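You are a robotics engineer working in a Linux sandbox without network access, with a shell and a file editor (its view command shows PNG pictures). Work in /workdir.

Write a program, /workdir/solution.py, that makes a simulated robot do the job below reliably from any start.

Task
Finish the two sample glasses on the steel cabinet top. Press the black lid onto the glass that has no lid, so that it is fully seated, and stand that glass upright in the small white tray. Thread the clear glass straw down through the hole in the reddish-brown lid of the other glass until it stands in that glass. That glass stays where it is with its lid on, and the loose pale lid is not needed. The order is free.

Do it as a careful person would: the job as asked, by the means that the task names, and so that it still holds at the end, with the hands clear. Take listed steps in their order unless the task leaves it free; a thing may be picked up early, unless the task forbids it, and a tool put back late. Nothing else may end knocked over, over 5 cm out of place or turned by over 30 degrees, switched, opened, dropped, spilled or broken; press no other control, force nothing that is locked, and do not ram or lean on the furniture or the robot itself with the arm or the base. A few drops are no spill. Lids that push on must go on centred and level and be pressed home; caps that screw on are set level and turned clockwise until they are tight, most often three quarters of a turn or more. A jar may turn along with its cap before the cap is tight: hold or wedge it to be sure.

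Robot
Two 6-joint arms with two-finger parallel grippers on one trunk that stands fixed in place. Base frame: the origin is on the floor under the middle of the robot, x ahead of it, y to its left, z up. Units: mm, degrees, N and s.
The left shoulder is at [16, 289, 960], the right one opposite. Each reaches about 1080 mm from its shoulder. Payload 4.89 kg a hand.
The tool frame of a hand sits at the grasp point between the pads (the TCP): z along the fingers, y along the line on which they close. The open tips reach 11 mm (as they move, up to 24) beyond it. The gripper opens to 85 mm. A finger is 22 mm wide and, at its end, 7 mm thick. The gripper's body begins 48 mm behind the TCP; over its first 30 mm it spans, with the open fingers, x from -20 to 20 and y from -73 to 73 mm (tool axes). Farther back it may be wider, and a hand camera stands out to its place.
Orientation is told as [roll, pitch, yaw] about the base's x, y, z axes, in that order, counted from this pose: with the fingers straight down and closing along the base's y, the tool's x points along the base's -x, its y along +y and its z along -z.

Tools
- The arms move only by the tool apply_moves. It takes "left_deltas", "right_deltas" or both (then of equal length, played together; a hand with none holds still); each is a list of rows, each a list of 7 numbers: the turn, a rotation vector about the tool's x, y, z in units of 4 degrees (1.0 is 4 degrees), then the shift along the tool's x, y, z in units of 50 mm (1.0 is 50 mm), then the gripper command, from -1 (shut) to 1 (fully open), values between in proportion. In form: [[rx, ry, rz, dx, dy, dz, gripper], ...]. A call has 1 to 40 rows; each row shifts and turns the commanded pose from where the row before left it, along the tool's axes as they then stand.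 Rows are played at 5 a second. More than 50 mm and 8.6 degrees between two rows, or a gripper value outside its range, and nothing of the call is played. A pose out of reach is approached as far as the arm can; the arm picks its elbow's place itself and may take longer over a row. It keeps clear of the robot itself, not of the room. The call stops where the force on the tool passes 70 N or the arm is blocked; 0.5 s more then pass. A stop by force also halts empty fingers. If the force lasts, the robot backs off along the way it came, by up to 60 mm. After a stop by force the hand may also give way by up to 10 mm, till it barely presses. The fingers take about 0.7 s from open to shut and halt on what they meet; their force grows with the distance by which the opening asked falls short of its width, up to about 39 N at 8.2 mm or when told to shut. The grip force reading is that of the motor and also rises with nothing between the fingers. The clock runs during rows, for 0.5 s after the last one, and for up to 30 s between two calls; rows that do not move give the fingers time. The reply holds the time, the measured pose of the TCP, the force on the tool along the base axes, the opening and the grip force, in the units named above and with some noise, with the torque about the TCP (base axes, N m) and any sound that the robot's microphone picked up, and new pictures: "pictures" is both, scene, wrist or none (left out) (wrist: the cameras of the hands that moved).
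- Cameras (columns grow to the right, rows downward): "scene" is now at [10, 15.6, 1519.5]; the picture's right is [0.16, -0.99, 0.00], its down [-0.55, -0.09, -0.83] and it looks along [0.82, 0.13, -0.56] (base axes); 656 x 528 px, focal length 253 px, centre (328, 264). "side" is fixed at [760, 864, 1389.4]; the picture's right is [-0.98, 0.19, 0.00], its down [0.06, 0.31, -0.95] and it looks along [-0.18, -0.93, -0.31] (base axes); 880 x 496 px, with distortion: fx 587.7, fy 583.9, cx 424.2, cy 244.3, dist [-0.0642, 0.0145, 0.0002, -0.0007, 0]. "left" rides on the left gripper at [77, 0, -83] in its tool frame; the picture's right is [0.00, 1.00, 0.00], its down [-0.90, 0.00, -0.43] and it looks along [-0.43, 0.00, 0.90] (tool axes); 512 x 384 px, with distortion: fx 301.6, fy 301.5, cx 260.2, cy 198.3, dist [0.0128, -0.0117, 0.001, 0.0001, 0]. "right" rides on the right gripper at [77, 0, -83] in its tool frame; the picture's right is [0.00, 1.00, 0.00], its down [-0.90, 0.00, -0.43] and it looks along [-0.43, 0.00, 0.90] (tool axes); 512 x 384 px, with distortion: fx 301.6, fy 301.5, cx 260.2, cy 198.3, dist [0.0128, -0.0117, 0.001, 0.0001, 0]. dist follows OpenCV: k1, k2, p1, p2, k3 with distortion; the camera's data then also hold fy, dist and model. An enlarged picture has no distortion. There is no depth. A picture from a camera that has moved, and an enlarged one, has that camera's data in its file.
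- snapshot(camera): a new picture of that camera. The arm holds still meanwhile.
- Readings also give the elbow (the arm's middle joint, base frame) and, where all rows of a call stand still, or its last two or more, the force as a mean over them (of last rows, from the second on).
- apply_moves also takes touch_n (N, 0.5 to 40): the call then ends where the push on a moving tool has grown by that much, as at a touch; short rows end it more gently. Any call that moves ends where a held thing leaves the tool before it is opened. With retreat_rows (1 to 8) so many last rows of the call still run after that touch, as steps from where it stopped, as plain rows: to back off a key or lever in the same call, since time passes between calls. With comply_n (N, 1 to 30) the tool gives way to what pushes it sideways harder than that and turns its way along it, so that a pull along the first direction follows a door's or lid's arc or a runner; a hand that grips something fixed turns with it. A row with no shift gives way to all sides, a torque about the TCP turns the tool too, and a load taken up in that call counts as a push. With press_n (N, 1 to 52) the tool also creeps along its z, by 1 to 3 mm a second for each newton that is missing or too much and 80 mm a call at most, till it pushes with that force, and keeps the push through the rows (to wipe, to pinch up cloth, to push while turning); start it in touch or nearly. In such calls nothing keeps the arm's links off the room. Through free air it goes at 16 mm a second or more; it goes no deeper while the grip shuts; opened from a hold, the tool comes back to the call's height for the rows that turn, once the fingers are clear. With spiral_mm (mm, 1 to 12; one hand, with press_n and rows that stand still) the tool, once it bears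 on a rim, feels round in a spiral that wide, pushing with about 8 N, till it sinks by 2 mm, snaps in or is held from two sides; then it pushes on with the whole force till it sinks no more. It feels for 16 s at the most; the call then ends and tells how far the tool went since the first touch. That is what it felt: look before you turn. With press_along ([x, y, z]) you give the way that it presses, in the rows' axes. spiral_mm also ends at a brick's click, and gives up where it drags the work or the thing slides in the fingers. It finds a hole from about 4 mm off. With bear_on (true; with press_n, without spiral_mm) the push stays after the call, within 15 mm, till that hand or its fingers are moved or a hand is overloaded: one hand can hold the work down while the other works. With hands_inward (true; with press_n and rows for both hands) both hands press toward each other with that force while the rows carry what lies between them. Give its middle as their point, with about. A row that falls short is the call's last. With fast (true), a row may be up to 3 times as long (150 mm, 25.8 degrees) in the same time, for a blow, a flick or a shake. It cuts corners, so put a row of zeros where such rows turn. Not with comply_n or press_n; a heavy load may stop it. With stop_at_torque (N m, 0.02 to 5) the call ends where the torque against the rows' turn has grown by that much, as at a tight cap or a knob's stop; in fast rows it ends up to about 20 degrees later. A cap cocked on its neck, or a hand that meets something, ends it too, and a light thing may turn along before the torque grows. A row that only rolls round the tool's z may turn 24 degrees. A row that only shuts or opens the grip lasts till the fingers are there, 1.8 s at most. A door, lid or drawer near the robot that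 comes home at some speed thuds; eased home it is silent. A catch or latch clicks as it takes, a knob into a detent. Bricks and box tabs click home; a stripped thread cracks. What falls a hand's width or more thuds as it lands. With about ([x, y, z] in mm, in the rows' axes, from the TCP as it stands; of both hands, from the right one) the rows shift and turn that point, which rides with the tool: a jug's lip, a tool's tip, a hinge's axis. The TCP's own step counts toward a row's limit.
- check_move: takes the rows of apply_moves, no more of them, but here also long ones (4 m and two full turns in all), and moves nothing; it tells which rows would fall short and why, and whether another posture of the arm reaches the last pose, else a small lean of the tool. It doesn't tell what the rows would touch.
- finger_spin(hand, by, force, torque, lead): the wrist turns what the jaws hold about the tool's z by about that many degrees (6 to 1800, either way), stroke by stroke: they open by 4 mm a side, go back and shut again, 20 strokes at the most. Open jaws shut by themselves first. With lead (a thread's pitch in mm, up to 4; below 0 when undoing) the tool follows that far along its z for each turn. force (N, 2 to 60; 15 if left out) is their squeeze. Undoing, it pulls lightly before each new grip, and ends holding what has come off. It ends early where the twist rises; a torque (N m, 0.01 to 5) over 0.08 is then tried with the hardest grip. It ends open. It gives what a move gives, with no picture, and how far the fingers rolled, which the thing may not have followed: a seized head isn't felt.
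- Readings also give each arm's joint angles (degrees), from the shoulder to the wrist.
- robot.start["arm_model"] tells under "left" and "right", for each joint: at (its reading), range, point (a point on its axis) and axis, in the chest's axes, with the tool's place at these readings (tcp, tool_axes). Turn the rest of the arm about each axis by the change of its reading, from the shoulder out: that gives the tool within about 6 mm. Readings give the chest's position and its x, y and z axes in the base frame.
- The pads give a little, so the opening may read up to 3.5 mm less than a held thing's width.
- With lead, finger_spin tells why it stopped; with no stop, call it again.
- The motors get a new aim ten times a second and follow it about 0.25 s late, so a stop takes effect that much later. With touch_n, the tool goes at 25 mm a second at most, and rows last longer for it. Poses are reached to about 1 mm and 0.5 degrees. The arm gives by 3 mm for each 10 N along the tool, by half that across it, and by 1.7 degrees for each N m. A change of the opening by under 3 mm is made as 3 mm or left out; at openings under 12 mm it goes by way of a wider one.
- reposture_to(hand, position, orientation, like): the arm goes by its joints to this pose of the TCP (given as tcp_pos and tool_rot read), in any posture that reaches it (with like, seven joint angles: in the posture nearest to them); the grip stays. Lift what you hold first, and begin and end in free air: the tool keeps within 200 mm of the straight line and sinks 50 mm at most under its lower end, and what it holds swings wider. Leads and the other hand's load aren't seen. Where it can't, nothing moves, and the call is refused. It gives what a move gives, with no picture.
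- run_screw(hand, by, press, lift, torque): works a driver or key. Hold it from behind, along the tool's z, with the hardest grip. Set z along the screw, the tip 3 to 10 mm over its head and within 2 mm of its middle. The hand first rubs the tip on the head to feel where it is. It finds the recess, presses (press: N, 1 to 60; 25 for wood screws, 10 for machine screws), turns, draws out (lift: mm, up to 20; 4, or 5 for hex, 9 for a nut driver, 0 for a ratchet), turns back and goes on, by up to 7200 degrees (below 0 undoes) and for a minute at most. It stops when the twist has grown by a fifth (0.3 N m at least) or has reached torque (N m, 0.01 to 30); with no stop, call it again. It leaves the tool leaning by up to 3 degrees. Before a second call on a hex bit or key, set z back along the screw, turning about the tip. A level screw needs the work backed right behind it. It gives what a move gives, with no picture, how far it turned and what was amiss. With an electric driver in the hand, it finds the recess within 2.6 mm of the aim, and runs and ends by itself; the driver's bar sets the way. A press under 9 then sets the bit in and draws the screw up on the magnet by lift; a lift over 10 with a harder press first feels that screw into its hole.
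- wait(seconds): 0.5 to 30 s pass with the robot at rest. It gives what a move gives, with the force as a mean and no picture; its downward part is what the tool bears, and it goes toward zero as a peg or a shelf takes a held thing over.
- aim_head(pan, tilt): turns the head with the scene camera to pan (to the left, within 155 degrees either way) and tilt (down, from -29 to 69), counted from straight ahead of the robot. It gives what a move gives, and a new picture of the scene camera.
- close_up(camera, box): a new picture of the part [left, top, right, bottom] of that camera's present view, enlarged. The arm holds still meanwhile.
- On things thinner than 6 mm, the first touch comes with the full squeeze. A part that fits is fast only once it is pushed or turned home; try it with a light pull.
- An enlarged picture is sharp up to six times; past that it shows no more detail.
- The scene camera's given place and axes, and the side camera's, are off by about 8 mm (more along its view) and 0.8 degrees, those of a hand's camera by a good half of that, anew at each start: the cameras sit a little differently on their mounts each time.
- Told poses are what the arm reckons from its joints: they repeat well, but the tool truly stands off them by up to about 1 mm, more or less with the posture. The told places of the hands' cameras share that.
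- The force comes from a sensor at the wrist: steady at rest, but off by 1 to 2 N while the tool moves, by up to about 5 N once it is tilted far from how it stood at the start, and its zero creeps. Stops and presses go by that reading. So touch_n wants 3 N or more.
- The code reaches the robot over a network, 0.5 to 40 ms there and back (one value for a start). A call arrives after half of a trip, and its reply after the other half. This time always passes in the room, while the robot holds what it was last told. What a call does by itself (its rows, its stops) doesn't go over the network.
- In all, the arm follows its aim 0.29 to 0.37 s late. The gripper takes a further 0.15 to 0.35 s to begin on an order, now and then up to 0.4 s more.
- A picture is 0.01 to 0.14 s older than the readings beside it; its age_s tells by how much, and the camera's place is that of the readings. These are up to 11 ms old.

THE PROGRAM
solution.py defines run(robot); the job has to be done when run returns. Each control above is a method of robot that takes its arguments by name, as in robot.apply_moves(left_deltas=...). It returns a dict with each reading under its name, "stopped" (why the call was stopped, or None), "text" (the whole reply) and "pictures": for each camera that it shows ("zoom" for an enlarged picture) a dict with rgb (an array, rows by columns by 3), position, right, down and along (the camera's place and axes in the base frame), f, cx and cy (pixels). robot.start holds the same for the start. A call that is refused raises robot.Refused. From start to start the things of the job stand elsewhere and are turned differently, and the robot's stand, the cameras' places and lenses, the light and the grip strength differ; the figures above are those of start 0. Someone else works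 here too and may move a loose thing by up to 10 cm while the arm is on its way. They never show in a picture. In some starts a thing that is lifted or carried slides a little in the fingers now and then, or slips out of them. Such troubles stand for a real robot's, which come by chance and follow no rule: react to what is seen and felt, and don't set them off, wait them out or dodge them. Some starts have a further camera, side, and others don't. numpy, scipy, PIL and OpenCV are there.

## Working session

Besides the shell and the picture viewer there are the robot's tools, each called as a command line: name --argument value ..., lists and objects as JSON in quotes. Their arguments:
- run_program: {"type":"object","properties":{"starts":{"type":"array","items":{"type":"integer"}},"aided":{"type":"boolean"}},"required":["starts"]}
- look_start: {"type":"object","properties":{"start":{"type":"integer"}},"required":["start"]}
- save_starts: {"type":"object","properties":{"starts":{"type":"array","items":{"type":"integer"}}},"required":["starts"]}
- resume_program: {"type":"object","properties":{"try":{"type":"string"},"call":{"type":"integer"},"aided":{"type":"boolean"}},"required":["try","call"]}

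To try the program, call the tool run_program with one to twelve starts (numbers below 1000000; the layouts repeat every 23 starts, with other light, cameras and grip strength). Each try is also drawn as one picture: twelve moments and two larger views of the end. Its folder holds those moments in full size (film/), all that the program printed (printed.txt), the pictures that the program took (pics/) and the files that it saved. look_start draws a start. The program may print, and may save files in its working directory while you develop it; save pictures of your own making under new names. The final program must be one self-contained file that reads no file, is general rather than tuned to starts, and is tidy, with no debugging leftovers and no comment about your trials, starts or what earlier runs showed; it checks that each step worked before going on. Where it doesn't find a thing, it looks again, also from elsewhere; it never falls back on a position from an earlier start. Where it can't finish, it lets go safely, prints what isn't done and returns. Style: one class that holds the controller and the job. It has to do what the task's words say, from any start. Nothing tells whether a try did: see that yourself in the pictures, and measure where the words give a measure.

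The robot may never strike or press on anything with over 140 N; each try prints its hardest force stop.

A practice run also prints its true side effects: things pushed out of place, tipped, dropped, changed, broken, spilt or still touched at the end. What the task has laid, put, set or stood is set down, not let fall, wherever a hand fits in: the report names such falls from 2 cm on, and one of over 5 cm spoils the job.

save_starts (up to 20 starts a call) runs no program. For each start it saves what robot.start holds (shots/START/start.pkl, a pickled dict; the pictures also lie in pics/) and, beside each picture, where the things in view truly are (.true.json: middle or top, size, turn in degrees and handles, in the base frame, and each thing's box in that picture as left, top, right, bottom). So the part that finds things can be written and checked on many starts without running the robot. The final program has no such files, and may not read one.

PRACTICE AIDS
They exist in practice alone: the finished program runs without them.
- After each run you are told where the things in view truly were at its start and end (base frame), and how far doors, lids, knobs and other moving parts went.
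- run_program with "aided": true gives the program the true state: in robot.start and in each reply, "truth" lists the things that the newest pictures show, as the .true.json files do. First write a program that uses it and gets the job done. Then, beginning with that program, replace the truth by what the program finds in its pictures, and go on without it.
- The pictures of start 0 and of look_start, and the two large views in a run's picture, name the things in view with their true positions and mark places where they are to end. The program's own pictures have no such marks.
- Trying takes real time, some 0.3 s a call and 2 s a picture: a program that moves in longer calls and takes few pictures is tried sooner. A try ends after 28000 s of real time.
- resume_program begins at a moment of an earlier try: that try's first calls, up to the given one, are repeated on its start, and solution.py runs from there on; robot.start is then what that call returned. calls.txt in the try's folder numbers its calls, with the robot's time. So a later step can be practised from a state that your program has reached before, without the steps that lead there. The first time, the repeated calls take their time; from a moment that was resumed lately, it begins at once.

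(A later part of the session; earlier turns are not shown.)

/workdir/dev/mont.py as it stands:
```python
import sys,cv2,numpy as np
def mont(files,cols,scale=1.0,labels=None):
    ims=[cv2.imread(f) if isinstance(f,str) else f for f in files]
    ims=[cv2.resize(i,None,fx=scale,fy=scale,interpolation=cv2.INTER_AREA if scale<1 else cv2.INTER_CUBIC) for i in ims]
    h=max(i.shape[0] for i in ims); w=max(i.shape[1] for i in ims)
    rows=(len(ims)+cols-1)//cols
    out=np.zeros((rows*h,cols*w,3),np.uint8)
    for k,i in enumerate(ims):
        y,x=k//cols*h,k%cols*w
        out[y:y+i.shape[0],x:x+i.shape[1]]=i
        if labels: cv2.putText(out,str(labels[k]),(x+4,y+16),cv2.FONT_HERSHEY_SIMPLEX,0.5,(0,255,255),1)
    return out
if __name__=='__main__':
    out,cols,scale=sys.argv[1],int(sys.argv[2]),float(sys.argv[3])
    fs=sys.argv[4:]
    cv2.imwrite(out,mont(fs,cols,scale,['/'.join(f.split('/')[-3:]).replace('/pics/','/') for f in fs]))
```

```bash
cd /workdir && sed -n 1190,1544p solution.py
```

```text
        def level():
            place, axes = self.pose(hand)
            return (place + axes @ PLUG)[2] - rim[2]

        go(30, yaw, 1.2, -2.5)
        for step in (1.5, 0.5):
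            go(level() + 3, yaw, 1.2, -2.5)
            if not go(-8, yaw, 1.2, -2.5, step=step, touch_n=3):
                raise Trouble("the cap did not meet the glass")
        met = level()
        height = met - 1.5
        go(height, yaw, 1.2, -2.5)
        go(height, yaw, 1.2, step=0.5)
        for stroke in range(20):
            force = np.array(self.state[hand + "_wrist_force"])
            centre[:2] += 0.15 * (force + 3 * heading(yaw + 90))[:2]
            height += 0.27 * (force[2] - 4)
            yaw -= 7.5
            go(height, yaw, max(0.5, 1.2 - stroke / 19), degrees=0.4)
            if stroke >= 13 and level() < met - 2.0:
                break
        go(height, yaw + 4, 0, degrees=1)
        for _ in range(12):
            centre[:2] += 0.15 * np.array(self.state[hand + "_wrist_force"][:2])
            height -= 3
            if go(height, yaw + 4, 0, step=1.5) or self.state[hand + "_wrist_force"][2] > 18:
                break
        sunk = met - level()
        go(level() - 1, yaw + 4, 0)
        return sunk

    def press(self, spot, force):
        """Press straight down with the shut fingers of the right hand; tells the height of their tips under load."""
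        hand, tips = "right", self.finger_tips(0) * UP
        self.line(hand, spot + tips, step=12)
        self.shift(hand, -25 * UP, step=2, touch_n=4)
        for _ in range(12):
            lacking = force - self.state[hand + "_wrist_force"][2]
            if lacking < 0 or self.shift(hand, -min(6, 2 + lacking / 3) * UP, step=2):
                break
        height = (self.pose(hand)[0] - tips)[2]
        self.line(hand, spot + tips, step=10)
        return height

    def press_home(self, spot):
        """Press the started cap home, in the middle and round its edge, and feel that it sits level and fully down."""
        self.grip("right", 0)
        above = at_height(spot, self.top + GLASS_HEIGHT + CAP_HEIGHT + 5)
        for _ in range(2):
            self.press(above, 50)
            heights = np.array([self.press(above + 22 * heading(a), 50) for a in (0, 180, 90, 270)])
            heights -= self.top + CAPPED_HEIGHT
            if np.ptp(heights) < 1.2 and heights.mean() < (4.5 if self.snapped else 3):
                return self.withdraw("right")
        raise Trouble("the cap is not fully seated")

    def start_cap(self):
        """The left hand holds the glass on a free spot while the right one sets the cap into it; tells that spot."""
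        for name in ("straw", "tray", "cap"):
            self.locate(name)
        self.take_glass()
        self.carry_glass(*self.work_place())
        rim = self.measure_rim(self.regrip_glass())
        self.take_cap()
        self.withdraw("right")
        hover = rim + (CAP_GRIP + 35) * UP
        options = [(abs(yaw - 60) / 10, [(hover - 30 * UP, attitude(yaw - part)) for part in (0, 75, 150)])
                   for yaw in range(-30, 181, 15)]
        axes = self.best_of("right", options, enough=10, least=-12, load=np.zeros((0, 4)))[0][1]
        self.travel("right", hover, axes, level=True)
        self.settle("right", hover, axes)
        self.way_out["right"], self.snapped = 45 * UP, False
        if self.twist_cap(rim, np.degrees(np.arctan2(-axes[0, 1], axes[1, 1]))) < 1.9:
            raise Trouble("the cap does not start into the glass")
        spot = self.pose("right")[0]
        self.release("right")
        self.shift("right", 40 * UP, step=12)
        self.capped = True
        return spot

    def cap_glass(self):
        """Put the cap on the glass, unless it is there already, and press it home."""
        if not self.capped:
            return self.press_home(self.start_cap())
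        above = at_height(self.locate("glass"), self.top + CAPPED_HEIGHT + 70)
        self.travel("right", *self.best_of("right", [(0, [(above, attitude(yaw))]) for yaw in range(-180, 180, 15)])[0])
        self.way_out["right"] = 45 * UP
        self.press_home(above)

    # ------------------------------------------------------------------ the straw

    def straw_grip(self, grip):
        """The tool pose of a pinch on the lying straw, and the pinched point in tool axes."""
        straw = self.things["straw"]
        axes, along = attitude(straw[2] + grip.end, grip.lean, grip.roll), heading(straw[2] + grip.end)
        point = at_height(straw, self.top + STRAW_RADIUS) - (STRAW_LENGTH / 2 - grip.inset) * along
        tips = self.finger_tips(0)
        drop = tips * np.cos(np.radians(grip.lean)) + FINGER_WIDTH / 2 * np.sin(np.radians(grip.lean))
        pinch = at_height((tips - 3) * axes[:, 2] - 0.3 * grip.lean * along, STRAW_RADIUS - 1 - drop) @ axes
        axes = turn(along, grip.cant) @ axes
        return point - axes @ pinch, axes, pinch

    def pinch_room(self, hand, grip):
        place, axes, _ = self.straw_grip(grip)
        poses = [(place + 60 * UP, axes), (place, axes)]
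        return self.room_along(hand, poses, ignore=("straw", "table", "arm"), width=30)

    def plan_straw(self):
        """Hand, pinch and upright attitude with the most room for picking up and threading the straw; or None."""
        hole, plans = at_height(self.things["jar"], self.top + LID_TOP), []
        sunk = STRAW_LENGTH - STRAW_GRIP - LID_TOP + GLASS_FLOOR
        for hand, lean, roll in itertools.product(HANDS, (5, 15, 30), (0, 180)):
            grips = [Pinch(end, lean, roll, cant) for end in (0, 180) for cant in (0, 4, -4, 8, -8)]
            rooms = {grip: self.pinch_room(hand, grip) for grip in grips}
            pinch = self.straw_grip(grips[0])[2]
            for yaw in range(-180, 180, 15):
                upright = attitude(yaw, 90 - lean, 180 - roll)
                poses = [(hole + z * UP - upright @ pinch, upright) for z in (STRAW_LENGTH + 10, sunk)]
                poses.append((poses[1][0] - 50 * upright[:, 2], upright))
                high = self.room_along(hand, poses, ignore=("straw", "arm"), width=30)
                cost = lean / 6 + 2 * (hand == "left") + abs(yaw - (-50 if hand == "left" else 50)) / 15
                for grip, low in rooms.items() if high > 0 else ():
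                    merit = min(low, 22) + min(high, 12) + 3 * min(low, high, 8) - 2 * abs(grip.cant) - cost
                    plans.append((low > 0, merit + self.variety * self.rng.normal(), hand, grip, upright))
        if not plans:
            raise NoWay("no hand has room to thread the straw")
        workable, _, *plan = max(plans, key=lambda plan: plan[:2])
        return plan if workable else None

    def take_straw(self, hand, grip):
        """Pinch the straw and lift it; tells the pinched point and the far tip in tool axes."""
        place, axes, pinch = self.straw_grip(grip)
        dip = FINGER_WIDTH * np.sin(np.radians(abs(grip.cant)))
        self.park(other_than(hand))
        self.grip(hand, 30)
        self.travel(hand, place + 60 * UP, axes)
        self.way_out[hand] = 50 * UP
        self.line(hand, place + 12 * UP, step=12)
        for _ in range(2):
            if self.line(hand, place - 5 * UP, step=1, touch_n=4):
                self.shift(hand, (1.5 - dip / 2) * UP)
            if self.pose(hand)[0][2] < place[2] + dip / 2 + 4.5:
                break
        else:
            raise Trouble("the fingers came down on the straw")
        along = heading(self.things["straw"][2] + grip.end) @ axes
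        spheres = np.array([[*(pinch + (s - grip.inset) * along), 5] for s in np.linspace(5, STRAW_LENGTH - 5, 11)])
        self.hold(hand, "straw", spheres, 5, 10)
        self.withdraw(hand)
        return pinch, pinch + (STRAW_LENGTH - grip.inset) * along

    def free_straw(self):
        """Lay the straw, pinched wherever a hand has room, out in the open."""
        grips = itertools.starmap(Pinch, itertools.product((0, 180), (5, 30), (0, 180), (0, 8, -8), range(20, 181, 20)))
        _, room, hand, grip = max(
            (min(room, 15) - grip.lean / 10 - abs(grip.cant) / 4 - abs(grip.inset - 100) / 80, room, hand, grip)
            for grip in grips for hand in HANDS for room in [self.pinch_room(hand, grip)])
        if room < 0:
            raise NoWay("no hand has room to pinch the straw")
        self.take_straw(hand, grip)
        name, (place, axes), straw = self.taken_from[hand]
        options = []
        for offset in np.mgrid[-300:301:30, -300:301:30, :1].reshape(3, -1).T:
            gap = min(self.elbow_room(straw + offset + s * heading(straw[2])) for s in (-90, -45, 0, 45, 90))
            if gap > -25:
                cost = np.linalg.norm(offset) / 50 - min(gap, 50) / 2
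                options.append((cost, [(place + offset + z * UP, axes) for z in (0, 40)]))
        goal = self.best_of(hand, options, ignore=("table",), load=np.zeros((0, 4)))[0]
        self.taken_from[hand] = name, goal, straw + goal[0] - place
        self.put_back(hand)

    def sight_tip(self, camera, hole):
        """The sight line, counted from the hole, on which a camera sees the straw's tip; or None."""
        picture = self.photo(camera, hole + 12 * UP, 55)
        seen = self.spot_hole(picture, hole, 20)
        if seen is None:
            return None
        tip, score = self.spot_tip(picture, seen, 12)
        eye = self.eye(picture)[0]
        return (eye - seen, unit(tip - eye)) if score > 0.4 else None

    def sight_lines(self, watcher, hole, anew):
        """Sight lines to the straw's tip from the head and the free hand, which seeks a view across the others."""
        rays = [ray for ray in [self.sight_tip("scene", hole)] if ray]

        def likeness(bearings):
            views = Rotation.from_euler("ZY", bearings[:, 1::-1], True).apply([1, 0, 0])
            return 600 * np.max([np.abs(views @ direction) for _, direction in rays or [(0, heading(0))]], 0).clip(0.5)

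        for _ in range(3 if anew else 1):
            if anew:
                try:
                    self.view([watcher], hole + 12 * UP, 220, (40, 48, 56), likeness)
                except NoWay:
                    break
            rays += [ray for ray in [self.sight_tip(watcher, hole)] if ray]
            if not rays or min((a[1] @ b[1] for a, b in itertools.combinations(rays, 2)), default=1) < 0.9:
                break
        return rays

    def steer_tip(self, hand, tip, goal):
        """Bring a point of the tool to a place, going by the measured pose."""
        for _ in range(8):
            place, axes = self.pose(hand)
            error = goal - place - axes @ tip
            if np.hypot(*error[:2]) < 0.25 and abs(error[2]) < 1.5:
                return
            if self.shift(hand, error * (1 if np.linalg.norm(error) > 2 else 0.7), step=3, touch_n=5):
                return self.shift(hand, 5 * UP)

    def next_aim(self, bumps):
        """The likeliest offset of the hole's true middle, given where the tip has met the lid instead."""
        cells = self.offsets_within(2.5, 0.1).ravel()
        odds = np.exp(-0.5 * (np.abs(cells) / 0.7) ** 2)
        for bump in bumps:
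            odds *= 1 - 0.9 * np.exp(-(np.abs(cells - complex(*bump[:2])) / 0.8) ** 4)
        return np.array([cells[odds.argmax()].real, cells[odds.argmax()].imag, 0])

    def start_straw(self, hand, tip, hole):
        """Aim the straw's tip at the hole by sight and touch and slip it in; tells where the tip is in tool axes."""
        def offset():
            place, axes = self.pose(hand)
            return place + axes @ tip - hole

        anew, unseen, bumps = True, 0, []
        for _ in range(16):
            rays = self.sight_lines(other_than(hand), hole, anew)
            seen, miss = self.crossing(rays, offset()[2], 0.3 if bumps else 0.005) if rays else (None, np.inf)
            anew = miss > 0.8 or len(rays) < 2
            if miss > 0.8:
                unseen += 1
                if unseen > 4:
                    break
                if self.shift(hand, -8 * UP, step=1, touch_n=3.5):
                    self.shift(hand, 13 * UP, step=3)
                continue
            tip = tip + (seen - offset()) @ self.pose(hand)[1]
            for _ in range(2 if np.hypot(*seen[:2]) < 2 and seen[2] < 14 else 0):
                self.steer_tip(hand, tip, hole + 2.5 * UP + self.next_aim(bumps))
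                if not self.shift(hand, -20 * UP, step=1, touch_n=3.5):
                    return tip
                bumps.append(offset())
                tip = tip - bumps[-1][2] * UP @ self.pose(hand)[1]
                self.shift(hand, 4 * UP, step=2)
                if abs(bumps[-1][2]) > 1:
                    bumps[-1] = 9 * heading(0)
                    break
            self.steer_tip(hand, tip, hole + 11 * UP)
        raise Trouble("the straw's tip does not find the hole")

    def sink_straw(self, hand, tip, down):
        """Let the started straw down along itself till it is felt to stand on the glass's floor."""
        def way_left():
            place, axes = self.pose(hand)
            return (place + axes @ tip)[2] - self.top - GLASS_FLOOR

        start = self.pose(hand)[0]
        self.park(other_than(hand))
        try:
            touched = (self.shift(hand, (way_left() - 10) * down, step=4, touch_n=5)
                       or self.shift(hand, 22 * down, step=1, touch_n=4))
        except Slip:
            # The lid guides a straw that slips now, so feel for its top where it should have come to stand.
            self.release(hand, 30)
            if self.shift(hand, way_left() * down, step=5, touch_n=5) or not 5 < self.grip(hand, 0) < 10:
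                raise
            return
        if not touched or way_left() > 15:
            self.way_out[hand] = start - self.pose(hand)[0] - 45 * down
            raise Trouble("the straw does not reach the glass's floor")
        self.shift(hand, UP)

    def thread_straw(self):
        """Thread the straw down through the hole in the reddish lid till it stands in that glass."""
        self.locate("jar")
        self.locate("straw")
        plan = self.plan_straw()
        if plan is None:
            self.free_straw()
            raise Trouble("there was no room to take the straw by an end")
        hand, grip, upright = plan
        pinch, tip = self.take_straw(hand, grip)
        hole = at_height(self.things["jar"], self.top + LID_TOP)
        self.travel(hand, hole + 20 * UP - upright @ tip, upright)
        self.way_out[hand] = 50 * UP
        tip = self.start_straw(hand, tip, hole)
        self.sink_straw(hand, tip, self.pose(hand)[1] @ unit(tip - pinch))
        self.way_out[hand] = -50 * upright[:, 2] + 10 * UP
        self.release(hand, 30)
        self.withdraw(hand)
        self.things["standing straw"] = hole

    # ------------------------------------------------------------------ the job

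    def put_back(self, hand):
        """Lay the held cap or straw down where it was taken from."""
        name, (place, axes), spot = self.taken_from[hand]
        self.park(other_than(hand))
        self.travel(hand, place + 40 * UP, axes, level=name == "cap", ignore=("table",))
        self.lower(hand, 44)
        self.things[name], self.way_out[hand] = spot, 60 * UP
        self.release(hand, 30 if name == "straw" else 85)
        self.withdraw(hand)

    def clear_hands(self):
        """Set down whatever is held and take both hands away."""
        for hand in HANDS[::-1]:
            if not len(self.load[hand]):
                if hand in self.way_out and self.jaws[hand] == -1 and self.width(hand) > 4:
                    self.release(hand, self.width(hand) + 22)
            elif self.taken_from[hand][0] == "glass":
                if hand not in self.way_out:
                    self.stand_glass()
                self.leave_glass()
            self.withdraw(hand)
        for hand in HANDS:
            if len(self.load[hand]):
                self.put_back(hand)
        for hand in HANDS[::-1]:
            self.park(hand)

    def attempt(self, step, tries, needed=()):
        """Try a step; after any trouble, let go and look anew for the things needed. Tells whether it was done."""
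        self.variety = 0.0
        for _ in range(tries):
            try:
                step()
                return True
            except Exception as trouble:
                print(f"{step.__name__}: {trouble}")
                self.variety += 2.5 * isinstance(trouble, (NoWay, Lost))
            try:
                self.clear_hands()
                if needed:
                    self.scan(needed, self.overview())
            except Exception as trouble:
                print(f"clearing up: {trouble}")
        return False

    def work(self):
        """Do the job, and print how far it got."""
        found = self.attempt(self.survey, 3)
        seated = found and self.attempt(self.cap_glass, 5, ["jar", "glass"])
        in_tray = seated and self.attempt(self.stand_in_tray, 4, ["jar", "tray"])
        threaded = found and self.attempt(self.thread_straw, 8, ["jar", "straw"])
        clear = self.attempt(self.clear_hands, 2)
        checks = {"the black lid is not seated": seated, "the glass does not stand in the tray": in_tray,
                  "the straw is not threaded": threaded, "the hands are not clear": clear}
        undone = [text for text, done in checks.items() if not done]
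        print("Not done: " + "; ".join(undone) + "." if undone else "Done.")


def run(robot):
    Job(robot).work()
```

run_program --starts '[130,131,132,133,134,135,136,137,138,139,140,141]' --aided false

```text
start 130: the program ran to its end; ended at 623 s after 354 calls; force stops 0; side effects: none; picture: runs/137_start130/film.png
truly, at the start (base frame, mm): drinking glass middle [816.0, 167.0, 985.0], turned -52.0 degrees; white weighing tray top [668.0, 246.0, 913.0], turned -64.0 degrees; glass straw middle [605.0, -73.0, 915.0], turned -43.0 degrees; dark-lidded drinking glass middle [770.0, -182.0, 985.0], turned -1.0 degrees; black plastic lid middle [460.0, -35.0, 927.0], turned -45.0 degrees; dark bamboo lid middle [770.0, -182.0, 1058.0], turned -1.0 degrees
truly, at the end (base frame, mm): drinking glass middle [668.0, 244.0, 989.0], turned -110.0 degrees; white weighing tray top [668.0, 246.0, 913.0], turned -64.0 degrees; glass straw middle [769.0, -182.0, 1015.0], turned 20.0 degrees; dark-lidded drinking glass middle [770.0, -182.0, 985.0], turned -1.0 degrees; black plastic lid middle [668.0, 244.0, 1071.0], turned -52.0 degrees
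truly, parts that move: top supply cabinet drawer slides from 0 (shut) to 475 (open) mm: 0 at the start, 0 to 0 on the way, 0 at the end; second supply cabinet drawer slides from 0 (shut) to 475 (open) mm: 0 at the start, 0 to 0 on the way, 0 at the end
thread_straw: the right hand missed the straw
Done.

start 131: the program ran to its end; ended at 603 s after 346 calls; force stops 0; side effects: none; picture: runs/137_start131/film.png
truly, at the start (base frame, mm): drinking glass middle [575.0, 190.0, 985.0], turned 117.0 degrees; white weighing tray top [824.0, 209.0, 913.0], turned -38.0 degrees; glass straw middle [682.0, -187.0, 915.0], turned 73.0 degrees; dark-lidded drinking glass middle [731.0, 98.0, 985.0], turned 151.0 degrees; black plastic lid middle [460.0, 35.0, 927.0], turned -45.0 degrees
truly, at the end (base frame, mm): drinking glass middle [825.0, 208.0, 989.0], turned 81.0 degrees; white weighing tray top [824.0, 209.0, 913.0], turned -38.0 degrees; glass straw middle [731.0, 98.0, 1015.0], turned 18.0 degrees; dark-lidded drinking glass middle [731.0, 97.0, 985.0], turned 151.0 degrees
truly, parts that move: top supply cabinet drawer slides from 0 (shut) to 475 (open) mm: 0 at the start, 0 to 0 on the way, 0 at the end; second supply cabinet drawer slides from 0 (shut) to 475 (open) mm: 0 at the start, 0 to 0 on the way, 0 at the end
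thread_straw: the straw's tip does not find the hole
Done.

start 132: the program ran to its end; ended at 504 s after 294 calls; force stops 0; side effects: none; picture: runs/137_start132/film.png
truly, at the start (base frame, mm): drinking glass middle [635.0, -14.0, 985.0], turned 103.0 degrees; white weighing tray top [580.0, 174.0, 913.0], turned -111.0 degrees; glass straw middle [540.0, -236.0, 915.0], turned -51.0 degrees; dark-lidded drinking glass middle [861.0, 11.0, 985.0], turned -157.0 degrees; black plastic lid middle [495.0, -71.0, 927.0], turned -45.0 degrees; weighing tray middle [580.0, 174.0, 917.0], turned -111.0 degrees
truly, at the end (base frame, mm): drinking glass middle [581.0, 174.0, 989.0], turned 44.0 degrees; white weighing tray top [580.0, 174.0, 913.0], turned -111.0 degrees; glass straw middle [862.0, 12.0, 1015.0], turned 162.0 degrees; dark-lidded drinking glass middle [861.0, 13.0, 985.0], turned -157.0 degrees; black plastic lid middle [581.0, 174.0, 1070.0], turned -99.0 degrees
truly, parts that move: top supply cabinet drawer slides from 0 (shut) to 475 (open) mm: 0 at the start, 0 to 0 on the way, 0 at the end; second supply cabinet drawer slides from 0 (shut) to 475 (open) mm: 0 at the start, 0 to 0 on the way, 0 at the end
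Done.

start 133: the program ran to its end; ended at 527 s after 299 calls; force stops 0; side effects: none; picture: runs/137_start133/film.png
truly, at the start (base frame, mm): drinking glass middle [339.0, 8.0, 985.0], turned -115.0 degrees; white weighing tray top [793.0, 247.0, 913.0], turned 84.0 degrees; glass straw middle [559.0, -189.0, 915.0], turned -29.0 degrees; dark-lidded drinking glass middle [747.0, -135.0, 985.0], turned 172.0 degrees; black plastic lid middle [460.0, -35.0, 927.0], turned -45.0 degrees; dark bamboo lid middle [747.0, -135.0, 1058.0], turned 172.0 degrees
truly, at the end (base frame, mm): drinking glass middle [793.0, 248.0, 989.0], turned -169.0 degrees; white weighing tray top [793.0, 247.0, 913.0], turned 84.0 degrees; glass straw middle [748.0, -136.0, 1015.0], turned -101.0 degrees; dark-lidded drinking glass middle [747.0, -135.0, 985.0], turned 172.0 degrees
truly, parts that move: top supply cabinet drawer slides from 0 (shut) to 475 (open) mm: 0 at the start, 0 to 0 on the way, 0 at the end; second supply cabinet drawer slides from 0 (shut) to 475 (open) mm: 0 at the start, 0 to 0 on the way, 0 at the end
Done.

start 134: the program ran to its end; ended at 494 s after 291 calls; force stops 0; side effects: none; picture: runs/137_start134/film.png
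truly, at the start (base frame, mm): drinking glass middle [571.0, 93.0, 985.0], turned 119.0 degrees; white weighing tray top [912.0, 157.0, 913.0], turned -85.0 degrees; glass straw middle [637.0, -218.0, 915.0], turned -140.0 degrees; dark-lidded drinking glass middle [737.0, -89.0, 985.0], turned 4.0 degrees; black plastic lid middle [460.0, -35.0, 927.0], turned -45.0 degrees; dark bamboo lid middle [737.0, -89.0, 1058.0], turned 4.0 degrees
truly, at the end (base frame, mm): drinking glass middle [914.0, 157.0, 989.0], turned 112.0 degrees; white weighing tray top [912.0, 157.0, 913.0], turned -85.0 degrees; glass straw middle [736.0, -89.0, 1015.0], turned 111.0 degrees; dark-lidded drinking glass middle [736.0, -89.0, 985.0], turned 4.0 degrees
truly, parts that move: top supply cabinet drawer slides from 0 (shut) to 475 (open) mm: 0 at the start, 0 to 0 on the way, 0 at the end; second supply cabinet drawer slides from 0 (shut) to 475 (open) mm: 0 at the start, 0 to 0 on the way, 0 at the end
Done.

start 135: the program ran to its end; ended at 648 s after 405 calls; force stops 0; side effects: none; picture: runs/137_start135/film.png
truly, at the start (base frame, mm): drinking glass middle [718.0, -87.0, 985.0], turned -121.0 degrees; white weighing tray top [800.0, 150.0, 913.0], turned -4.0 degrees; glass straw middle [535.0, -220.0, 915.0], turned 148.0 degrees; dark-lidded drinking glass middle [785.0, -152.0, 985.0], turned -46.0 degrees; black plastic lid middle [424.0, 0.0, 927.0], turned -45.0 degrees
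truly, at the end (base frame, mm): drinking glass middle [799.0, 149.0, 989.0], turned -144.0 degrees; white weighing tray top [800.0, 149.0, 913.0], turned -4.0 degrees; glass straw middle [785.0, -152.0, 1015.0], turned 66.0 degrees; dark-lidded drinking glass middle [785.0, -151.0, 985.0], turned -46.0 degrees
truly, parts that move: top supply cabinet drawer slides from 0 (shut) to 475 (open) mm: 0 at the start, 0 to 0 on the way, 0 at the end; second supply cabinet drawer slides from 0 (shut) to 475 (open) mm: 0 at the start, 0 to 0 on the way, 0 at the end
Done.

start 136: the program ran to its end; ended at 506 s after 283 calls; force stops 0; side effects: none; picture: runs/137_start136/film.png
truly, at the start (base frame, mm): drinking glass middle [753.0, -173.0, 985.0], turned 50.0 degrees; white weighing tray top [636.0, 116.0, 913.0], turned -124.0 degrees; glass straw middle [564.0, -220.0, 915.0], turned 163.0 degrees; dark-lidded drinking glass middle [786.0, -31.0, 985.0], turned 165.0 degrees; black plastic lid middle [495.0, -71.0, 927.0], turned -45.0 degrees
truly, at the end (base frame, mm): drinking glass middle [638.0, 113.0, 989.0], turned 0.0 degrees; white weighing tray top [636.0, 116.0, 913.0], turned -124.0 degrees; glass straw middle [786.0, -30.0, 1015.0], turned 36.0 degrees; dark-lidded drinking glass middle [786.0, -31.0, 985.0], turned 165.0 degrees; black plastic lid middle [638.0, 113.0, 1070.0], turned 76.0 degrees
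truly, parts that move: top supply cabinet drawer slides from 0 (shut) to 475 (open) mm: 0 at the start, 0 to 0 on the way, 0 at the end; second supply cabinet drawer slides from 0 (shut) to 475 (open) mm: 0 at the start, 0 to 0 on the way, 0 at the end
Done.

start 137: the program ran to its end; ended at 541 s after 312 calls; force stops 0; side effects: none; picture: runs/137_start137/film.png
truly, at the start (base frame, mm): drinking glass middle [669.0, 269.0, 985.0], turned 41.0 degrees; white weighing tray top [824.0, 116.0, 913.0], turned 84.0 degrees; glass straw middle [612.0, -54.0, 915.0], turned 143.0 degrees; dark-lidded drinking glass middle [657.0, -239.0, 985.0], turned 86.0 degrees; black plastic lid middle [424.0, 0.0, 927.0], turned -45.0 degrees; dark bamboo lid middle [657.0, -239.0, 1058.0], turned 86.0 degrees
truly, at the end (base frame, mm): drinking glass middle [826.0, 114.0, 989.0], turned -31.0 degrees; white weighing tray top [824.0, 116.0, 913.0], turned 84.0 degrees; glass straw middle [657.0, -239.0, 1015.0], turned -47.0 degrees; dark-lidded drinking glass middle [656.0, -239.0, 985.0], turned 86.0 degrees; dark bamboo lid middle [656.0, -239.0, 1058.0], turned 86.0 degrees
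truly, parts that move: top supply cabinet drawer slides from 0 (shut) to 475 (open) mm: 0 at the start, 0 to 0 on the way, 0 at the end; second supply cabinet drawer slides from 0 (shut) to 475 (open) mm: 0 at the start, 0 to 0 on the way, 0 at the end
Done.

start 138: the program ran to its end; ended at 571 s after 329 calls; force stops 0; side effects: none; picture: runs/137_start138/film.png
truly, at the start (base frame, mm): drinking glass middle [620.0, 219.0, 985.0], turned 93.0 degrees; white weighing tray top [831.0, 171.0, 913.0], turned -104.0 degrees; glass straw middle [578.0, -61.0, 915.0], turned 103.0 degrees; dark-lidded drinking glass middle [711.0, -165.0, 985.0], turned -178.0 degrees; black plastic lid middle [460.0, 36.0, 927.0], turned -45.0 degrees; dark bamboo lid middle [711.0, -165.0, 1058.0], turned -178.0 degrees
truly, at the end (base frame, mm): drinking glass middle [834.0, 169.0, 989.0], turned 22.0 degrees; white weighing tray top [831.0, 171.0, 913.0], turned -104.0 degrees; glass straw middle [711.0, -165.0, 1015.0], turned -100.0 degrees; dark-lidded drinking glass middle [711.0, -165.0, 985.0], turned -178.0 degrees
truly, parts that move: top supply cabinet drawer slides from 0 (shut) to 475 (open) mm: 0 at the start, 0 to 0 on the way, 0 at the end; second supply cabinet drawer slides from 0 (shut) to 475 (open) mm: 0 at the start, 0 to 0 on the way, 0 at the end
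thread_straw: the straw slipped out of the left hand
Done.

start 139: the program ran to its end; ended at 553 s after 324 calls; force stops 0; side effects: none; picture: runs/137_start139/film.png
truly, at the start (base frame, mm): drinking glass middle [501.0, 147.0, 985.0], turned 151.0 degrees; white weighing tray top [655.0, -12.0, 913.0], turned 43.0 degrees; glass straw middle [595.0, -148.0, 915.0], turned 164.0 degrees; dark-lidded drinking glass middle [821.0, -176.0, 985.0], turned -171.0 degrees; black plastic lid middle [495.0, 0.0, 927.0], turned -45.0 degrees; weighing tray middle [655.0, -12.0, 917.0], turned 43.0 degrees
truly, at the end (base frame, mm): drinking glass middle [658.0, -11.0, 989.0], turned 118.0 degrees; white weighing tray top [655.0, -12.0, 913.0], turned 43.0 degrees; glass straw middle [821.0, -176.0, 1015.0], turned 15.0 degrees; dark-lidded drinking glass middle [821.0, -176.0, 985.0], turned -171.0 degrees
truly, parts that move: top supply cabinet drawer slides from 0 (shut) to 475 (open) mm: 0 at the start, 0 to 0 on the way, 0 at the end; second supply cabinet drawer slides from 0 (shut) to 475 (open) mm: 0 at the start, 0 to 0 on the way, 0 at the end
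Done.

start 140: the program ran to its end; ended at 506 s after 297 calls; force stops 0; side effects: none; picture: runs/137_start140/film.png
truly, at the start (base frame, mm): drinking glass middle [619.0, 246.0, 985.0], turned -163.0 degrees; white weighing tray top [831.0, 127.0, 913.0], turned -123.0 degrees; glass straw middle [729.0, -266.0, 915.0], turned 62.0 degrees; dark-lidded drinking glass middle [697.0, -137.0, 985.0], turned 101.0 degrees; dark bamboo lid middle [697.0, -137.0, 1058.0], turned 101.0 degrees; black plastic lid middle [530.0, -35.0, 927.0], turned -45.0 degrees
truly, at the end (base frame, mm): drinking glass middle [832.0, 126.0, 989.0], turned 166.0 degrees; white weighing tray top [831.0, 127.0, 913.0], turned -123.0 degrees; glass straw middle [699.0, -136.0, 1015.0], turned 142.0 degrees; dark-lidded drinking glass middle [699.0, -136.0, 985.0], turned 101.0 degrees
truly, parts that move: top supply cabinet drawer slides from 0 (shut) to 475 (open) mm: 0 at the start, 0 to 0 on the way, 0 at the end; second supply cabinet drawer slides from 0 (shut) to 475 (open) mm: 0 at the start, 0 to 0 on the way, 0 at the end
Done.

start 141: the program ran to its end; ended at 587 s after 349 calls; force stops 0; side effects: none; picture: runs/137_start141/film.png
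truly, at the start (base frame, mm): drinking glass middle [771.0, -34.0, 985.0], turned 148.0 degrees; white weighing tray top [843.0, 121.0, 913.0], turned -43.0 degrees; glass straw middle [530.0, -171.0, 915.0], turned 154.0 degrees; dark-lidded drinking glass middle [839.0, -140.0, 985.0], turned -15.0 degrees; black plastic lid middle [460.0, -35.0, 927.0], turned -45.0 degrees
truly, at the end (base frame, mm): drinking glass middle [844.0, 117.0, 989.0], turned 172.0 degrees; white weighing tray top [843.0, 121.0, 913.0], turned -43.0 degrees; glass straw middle [839.0, -140.0, 1015.0], turned -49.0 degrees; dark-lidded drinking glass middle [839.0, -140.0, 985.0], turned -15.0 degrees
truly, parts that move: top supply cabinet drawer slides from 0 (shut) to 475 (open) mm: 0 at the start, 0 to 0 on the way, 0 at the end; second supply cabinet drawer slides from 0 (shut) to 475 (open) mm: 0 at the start, 0 to 0 on the way, 0 at the end
Done.
```

```bash
cd /workdir && ls runs/137_start131 runs/137_start131/film | head -40; ls dev; cat dev/pic.py; for s in 130 131 132 133 134 135 136 137 138 139 140 141; do echo "== $s: snaps $(grep -ci snap runs/137_start$s/calls.txt)"; done; sed -n 1,5p runs/137_start131/calls.txt | cut -c1-300
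```

```text
runs/137_start131:
calls.txt
film
film.png
pics
printed.txt
solution.py

runs/137_start131/film:
00_0s.png
01_21s.png
02_52s.png
03_82s.png
04_111s.png
05_145s.png
06_197s.png
07_250s.png
08_310s.png
09_388s.png
10_513s.png
11_603s.png
aid.py
b.sh
base.py
cab.py
cab2.py
ds.py
e1.py
ed.py
fake.py
final.py
full.py
h1.py
h2.py
h3.py
h4.py
l1.py
l2.py
l3.py
l4.py
l5.py
lay.py
lg.sh
m.png
miss.py
mk.sh
mont.py
off.py
p1.py
p2.py
p3.py
p4.py
p5.py
p6.py
p7.py
pic.py
pl.py
probe.py
r1.py
r2.py
r3.py
r4.py
r5.py
res.py
rim.py
s1.py
s2.py
s3.py
sd.py
slip.py
solution_v1_24of24.py
state.py
summ.py
t_a.py
t_free.py
t_slide.py
t_stick.py
tab.py
tables.json
top.py
v1.py
v2.py
v3.py
v4.py
v5.py
v6.py
v7.py
import glob,sys,cv2,os; sys.path.insert(0,'/workdir/dev')
from mont import mont
# pic.py run:call,call ... 
ims=[];lab=[]
for a in sys.argv[1:]:
    r,ks=a.split(':'); d=glob.glob(f'/workdir/runs/{r}')[0]
    fs=sorted(glob.glob(d+'/pics/*_zoom.png'),key=lambda f:int(os.path.basename(f).split('_')[0])); calls=[l.split() for l in open(d+'/calls.txt') if 'close_up' in l][-len(fs):]
    m={int(c[0]):f for c,f in zip(calls,fs)}
    for k in map(int,ks.split(',')):
        k=max(x for x in m if x<=k); ims.append(cv2.resize(cv2.imread(m[k]),(512,384))); lab.append(f'{r} {k}')
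cv2.imwrite('/tmp/m1.png',mont(ims,min(4,len(ims)),.95,lab))
== 130: snaps 0
== 131: snaps 0
== 132: snaps 0
== 133: snaps 0
== 134: snaps 0
== 135: snaps 0
== 136: snaps 0
== 137: snaps 0
== 138: snaps 0
== 139: snaps 0
== 140: snaps 0
== 141: snaps 0
1 1.2 s aim_head
2 1.3 s check_move
3 3.2 s apply_moves
4 3.3 s check_move
5 5.8 s apply_moves
```

View /workdir/runs/137_start131/film.png

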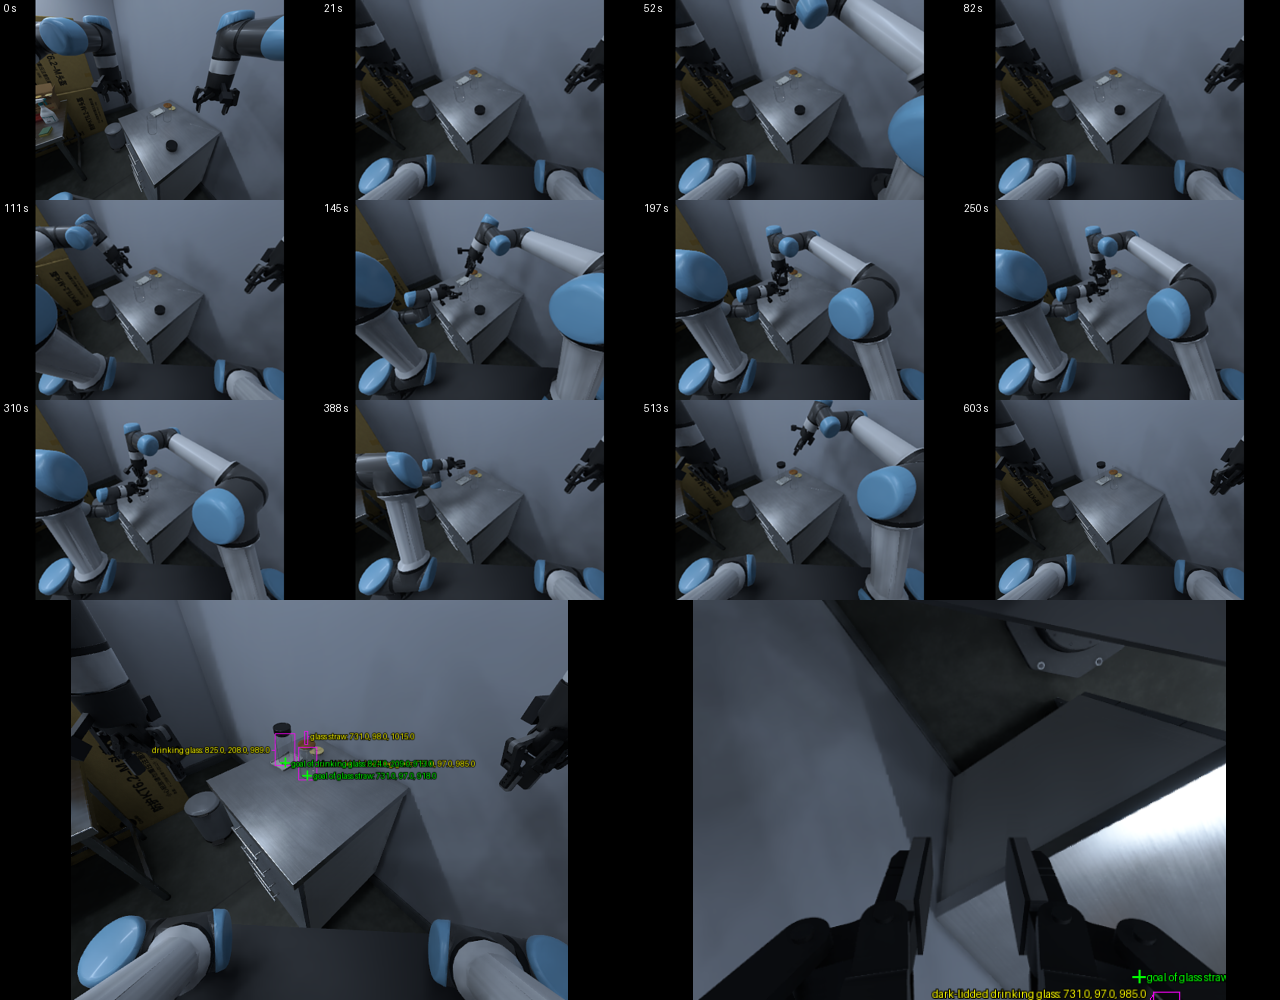

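```bash
cd /workdir && for s in 131; do awk '$1>=235' runs/137_start$s/calls.txt | awk '{printf "%s:%s:%s ", $1,$2,$4} END{print ""}' | sed 's/apply_moves/m/g; s/check_move/c/g; s/close_up/PIC/g'; done; for s in 130 135 138; do echo == $s; awk '$1>=225' runs/137_start$s/calls.txt | awk '{printf "%s:%s:%s ", $1,$2,$4} END{print ""}' | sed 's/apply_moves/m/g; s/check_move/c/g; s/close_up/PIC/g'; done
```

```text
235:421.7:PIC 236:423.3:c 237:428.8:m 238:430.7:m 239:430.8:c 240:435.6:m 241:437.1:m 242:441.2:m 243:442.9:m 244:444.6:m 245:444.7:c 246:452.8:m 247:452.9:PIC 248:453.0:c 249:457.3:m 250:457.3:PIC 251:459.7:m 252:459.7:PIC 253:459.9:c 254:461.4:m 255:461.4:PIC 256:463.8:m 257:463.8:PIC 258:464.0:c 259:465.5:m 260:465.5:PIC 261:467.9:m 262:467.9:PIC 263:468.0:c 264:469.5:m 265:469.6:PIC 266:471.9:m 267:472.0:PIC 268:472.1:c 269:473.6:m 270:473.6:PIC 271:475.4:m 272:475.4:c 273:479.7:m 274:479.8:c 275:487.7:m 276:489.0:m 277:495.3:m 278:496.2:m 279:497.5:m 280:498.4:m 281:500.3:m 282:502.0:m 283:502.0:c 284:506.9:m 285:507.0:PIC 286:507.8:c 287:513.3:m 288:513.3:PIC 289:513.5:c 290:516.8:m 291:516.8:PIC 292:516.9:c 293:520.0:m 294:520.0:PIC 295:523.2:m 296:523.3:c 297:532.0:m 298:532.9:m 299:534.4:m 300:538.1:m 301:539.0:m 302:540.9:m 303:542.6:m 304:542.7:c 305:549.0:m 306:549.0:PIC 307:551.2:m 308:551.3:c 309:555.0:m 310:555.0:PIC 311:555.2:c 312:556.7:m 313:556.7:PIC 314:556.8:c 315:558.3:m 316:558.4:PIC 317:560.1:m 318:560.2:PIC 319:560.3:PIC 320:561.8:m 321:562.7:m 322:563.6:m 323:564.5:m 324:565.4:m 325:566.3:m 326:566.4:PIC 327:566.4:PIC 328:567.8:m 329:568.7:m 330:569.6:m 331:570.5:m 332:571.4:m 333:572.3:m 334:573.2:m 335:574.1:m 336:578.8:m 337:578.8:c 338:582.5:m 339:589.4:m 340:592.8:m 341:593.7:m 342:595.4:m 343:597.1:m 344:597.1:c 345:602.0:m 346:602.9:m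 
== 130
225:414.5:m 226:417.1:m 227:418.2:m 228:419.5:m 229:420.7:m 230:421.9:m 231:422.9:m 232:424.5:m 233:425.9:m 234:427.9:m 235:427.9:c 236:431.0:m 237:431.0:PIC 238:433.3:m 239:433.4:c 240:435.8:m 241:435.8:PIC 242:437.9:m 243:439.3:m 244:441.1:m 245:441.9:m 246:443.5:m 247:443.5:c 248:448.9:m 249:451.1:m 250:451.1:c 251:453.2:m 252:454.4:m 253:457.1:m 254:457.9:m 255:459.1:m 256:459.9:m 257:461.4:m 258:467.2:m 259:467.2:PIC 260:469.1:m 261:472.1:m 262:472.9:m 263:474.1:m 264:474.9:m 265:476.3:m 266:478.5:m 267:478.6:c 268:484.6:m 269:484.6:PIC 270:484.8:c 271:489.6:m 272:489.6:c 273:495.6:m 274:495.7:PIC 275:495.8:c 276:500.1:m 277:500.1:PIC 278:500.2:c 279:503.2:m 280:503.2:PIC 281:506.5:m 282:506.6:c 283:514.2:m 284:515.6:m 285:519.8:m 286:520.6:m 287:522.4:m 288:524.0:m 289:524.0:c 290:527.6:m 291:527.6:PIC 292:530.6:m 293:530.7:c 294:536.7:m 295:536.7:PIC 296:536.8:c 297:539.6:m 298:539.6:PIC 299:539.7:c 300:542.7:m 301:542.7:PIC 302:546.4:m 303:546.4:c 304:553.2:m 305:554.6:m 306:558.6:m 307:560.4:m 308:562.0:m 309:562.1:c 310:568.9:m 311:568.9:PIC 312:569.0:c 313:574.2:m 314:575.0:m 315:575.8:m 316:576.6:m 317:576.6:PIC 318:576.7:c 319:578.1:m 320:578.1:PIC 321:578.1:c 322:579.5:m 323:579.5:PIC 324:581.0:m 325:581.8:m 326:582.6:m 327:583.4:m 328:584.2:m 329:585.0:m 330:585.0:PIC 331:585.1:PIC 332:586.3:m 333:587.1:m 334:587.1:PIC 335:587.2:PIC 336:588.4:m 337:589.2:m 338:590.0:m 339:590.8:m 340:591.6:m 341:592.4:m 342:593.2:m 343:594.0:m 344:598.6:m 345:598.7:c 346:603.9:m 347:604.7:m 348:611.5:m 349:615.0:m 350:615.8:m 351:617.6:m 352:619.2:m 353:619.2:c 354:623.2:m 
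== 135
225:420.0:m 226:421.7:m 227:424.0:m 228:424.1:c 229:430.2:m 230:430.2:PIC 231:430.4:c 232:435.3:m 233:436.1:m 234:436.2:c 235:442.3:m 236:442.4:PIC 237:442.5:c 238:444.9:m 239:445.0:PIC 240:445.6:c 241:452.6:m 242:452.7:PIC 243:454.2:c 244:457.3:m 245:459.4:m 246:459.4:c 247:466.7:m 248:468.2:m 249:472.2:m 250:473.1:m 251:475.0:m 252:476.7:m 253:476.8:c 254:485.5:m 255:486.6:m 256:486.6:PIC 257:486.8:c 258:491.6:m 259:491.7:PIC 260:491.8:c 261:493.3:m 262:493.3:PIC 263:493.4:c 264:494.9:m 265:494.9:PIC 266:496.2:m 267:497.1:m 268:497.2:PIC 269:497.2:PIC 270:498.6:m 271:499.4:m 272:500.3:m 273:501.2:m 274:502.1:m 275:503.0:m 276:503.9:m 277:504.8:m 278:506.5:m 279:507.6:m 280:508.5:m 281:509.4:m 282:510.2:m 283:511.1:m 284:512.0:m 285:513.9:m 286:515.0:m 287:516.3:m 288:517.2:m 289:518.0:m 290:518.9:m 291:519.8:m 292:520.7:m 293:521.6:m 294:522.5:m 295:522.5:PIC 296:522.6:PIC 297:523.9:m 298:525.7:m 299:526.8:m 300:527.7:m 301:529.4:m 302:530.5:m 303:531.8:m 304:532.7:m 305:533.6:m 306:534.5:m 307:534.5:PIC 308:534.6:PIC 309:535.9:m 310:536.8:m 311:537.7:m 312:538.6:m 313:539.5:m 314:540.3:m 315:541.2:m 316:542.1:m 317:544.0:m 318:545.1:m 319:546.0:m 320:546.9:m 321:547.8:m 322:548.7:m 323:549.6:m 324:550.5:m 325:551.3:m 326:553.1:m 327:554.2:m 328:555.5:m 329:556.4:m 330:557.3:m 331:558.1:m 332:559.0:m 333:559.9:m 334:560.8:m 335:561.7:m 336:561.7:PIC 337:561.8:PIC 338:563.1:m 339:564.0:m 340:565.8:m 341:566.9:m 342:568.9:m 343:570.0:m 344:571.3:m 345:572.2:m 346:573.1:m 347:574.0:m 348:574.9:m 349:575.7:m 350:576.6:m 351:577.5:m 352:577.5:PIC 353:577.6:PIC 354:579.1:m 355:580.0:m 356:580.9:m 357:581.8:m 358:582.7:m 359:584.6:m 360:585.7:m 361:586.6:m 362:587.5:m 363:588.3:m 364:589.2:m 365:590.1:m 366:591.0:m 367:591.9:m 368:592.8:m 369:594.6:m 370:595.7:m 371:597.0:m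 372:597.9:m 373:598.8:m 374:599.6:m 375:600.5:m 376:601.4:m 377:602.3:m 378:603.2:m 379:603.2:PIC 380:603.3:PIC 381:604.6:m 382:605.5:m 383:606.4:m 384:607.3:m 385:608.2:m 386:609.1:m 387:610.0:m 388:610.9:m 389:612.6:m 390:613.7:m 391:614.6:m 392:615.5:m 393:616.4:m 394:621.0:m 395:621.1:c 396:626.0:m 397:632.9:m 398:636.5:m 399:637.4:m 400:639.1:m 401:640.8:m 402:640.8:c 403:646.3:m 404:647.2:m 405:648.1:m 
== 138
225:388.7:m 226:389.6:m 227:390.8:m 228:391.6:m 229:393.1:m 230:398.9:m 231:399.0:PIC 232:400.9:m 233:404.1:m 234:405.0:m 235:406.2:m 236:407.0:m 237:408.5:m 238:410.7:m 239:410.8:c 240:416.9:m 241:416.9:PIC 242:417.1:c 243:422.5:m 244:423.4:m 245:424.2:m 246:425.0:m 247:425.9:m 248:426.0:c 249:432.0:m 250:432.9:m 251:433.7:m 252:434.6:m 253:435.4:m 254:435.4:PIC 255:435.6:c 256:440.8:m 257:440.8:PIC 258:440.9:c 259:445.4:m 260:445.4:PIC 261:447.0:c 262:453.0:m 263:455.1:m 264:455.1:c 265:459.6:m 266:461.0:m 267:465.1:m 268:465.9:m 269:467.8:m 270:469.3:m 271:469.3:c 272:473.8:m 273:473.8:PIC 274:476.9:c 275:483.0:m 276:483.0:PIC 277:483.1:c 278:488.4:m 279:488.4:PIC 280:488.5:c 281:491.4:m 282:491.4:PIC 283:492.7:c 284:497.2:m 285:498.0:m 286:498.8:m 287:499.7:m 288:500.5:m 289:502.2:m 290:502.2:c 291:507.1:m 292:508.5:m 293:512.1:m 294:513.0:m 295:514.8:m 296:516.5:m 297:516.5:c 298:525.1:m 299:526.2:m 300:526.2:PIC 301:526.4:c 302:530.0:m 303:530.9:m 304:530.9:PIC 305:532.2:m 306:533.0:m 307:533.8:m 308:534.7:m 309:535.5:m 310:536.4:m 311:537.2:m 312:538.0:m 313:538.1:PIC 314:538.1:PIC 315:539.4:m 316:540.3:m 317:541.1:m 318:542.0:m 319:542.8:m 320:547.4:m 321:547.5:c 322:551.1:m 323:558.0:m 324:561.6:m 325:562.4:m 326:564.1:m 327:565.7:m 328:565.8:c 329:571.2:m 
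```

```bash
cd /workdir && python dev/pic.py '137_start131:233,235,247,250,252,255,257,260,262,265,267,270,291,294,306,310' && cp /tmp/m1.png /tmp/a131.png && python dev/pic.py '137_start135:256,265,268,269,295,296,307,308,336,337,352,353,379,380' && cp /tmp/m1.png /tmp/a135.png && python dev/pic.py '137_start130:277,280,291,295,298,301' '137_start138:257,260,273,276,279,282' && cp /tmp/m1.png /tmp/a130.png
```

```text
(no output)
```

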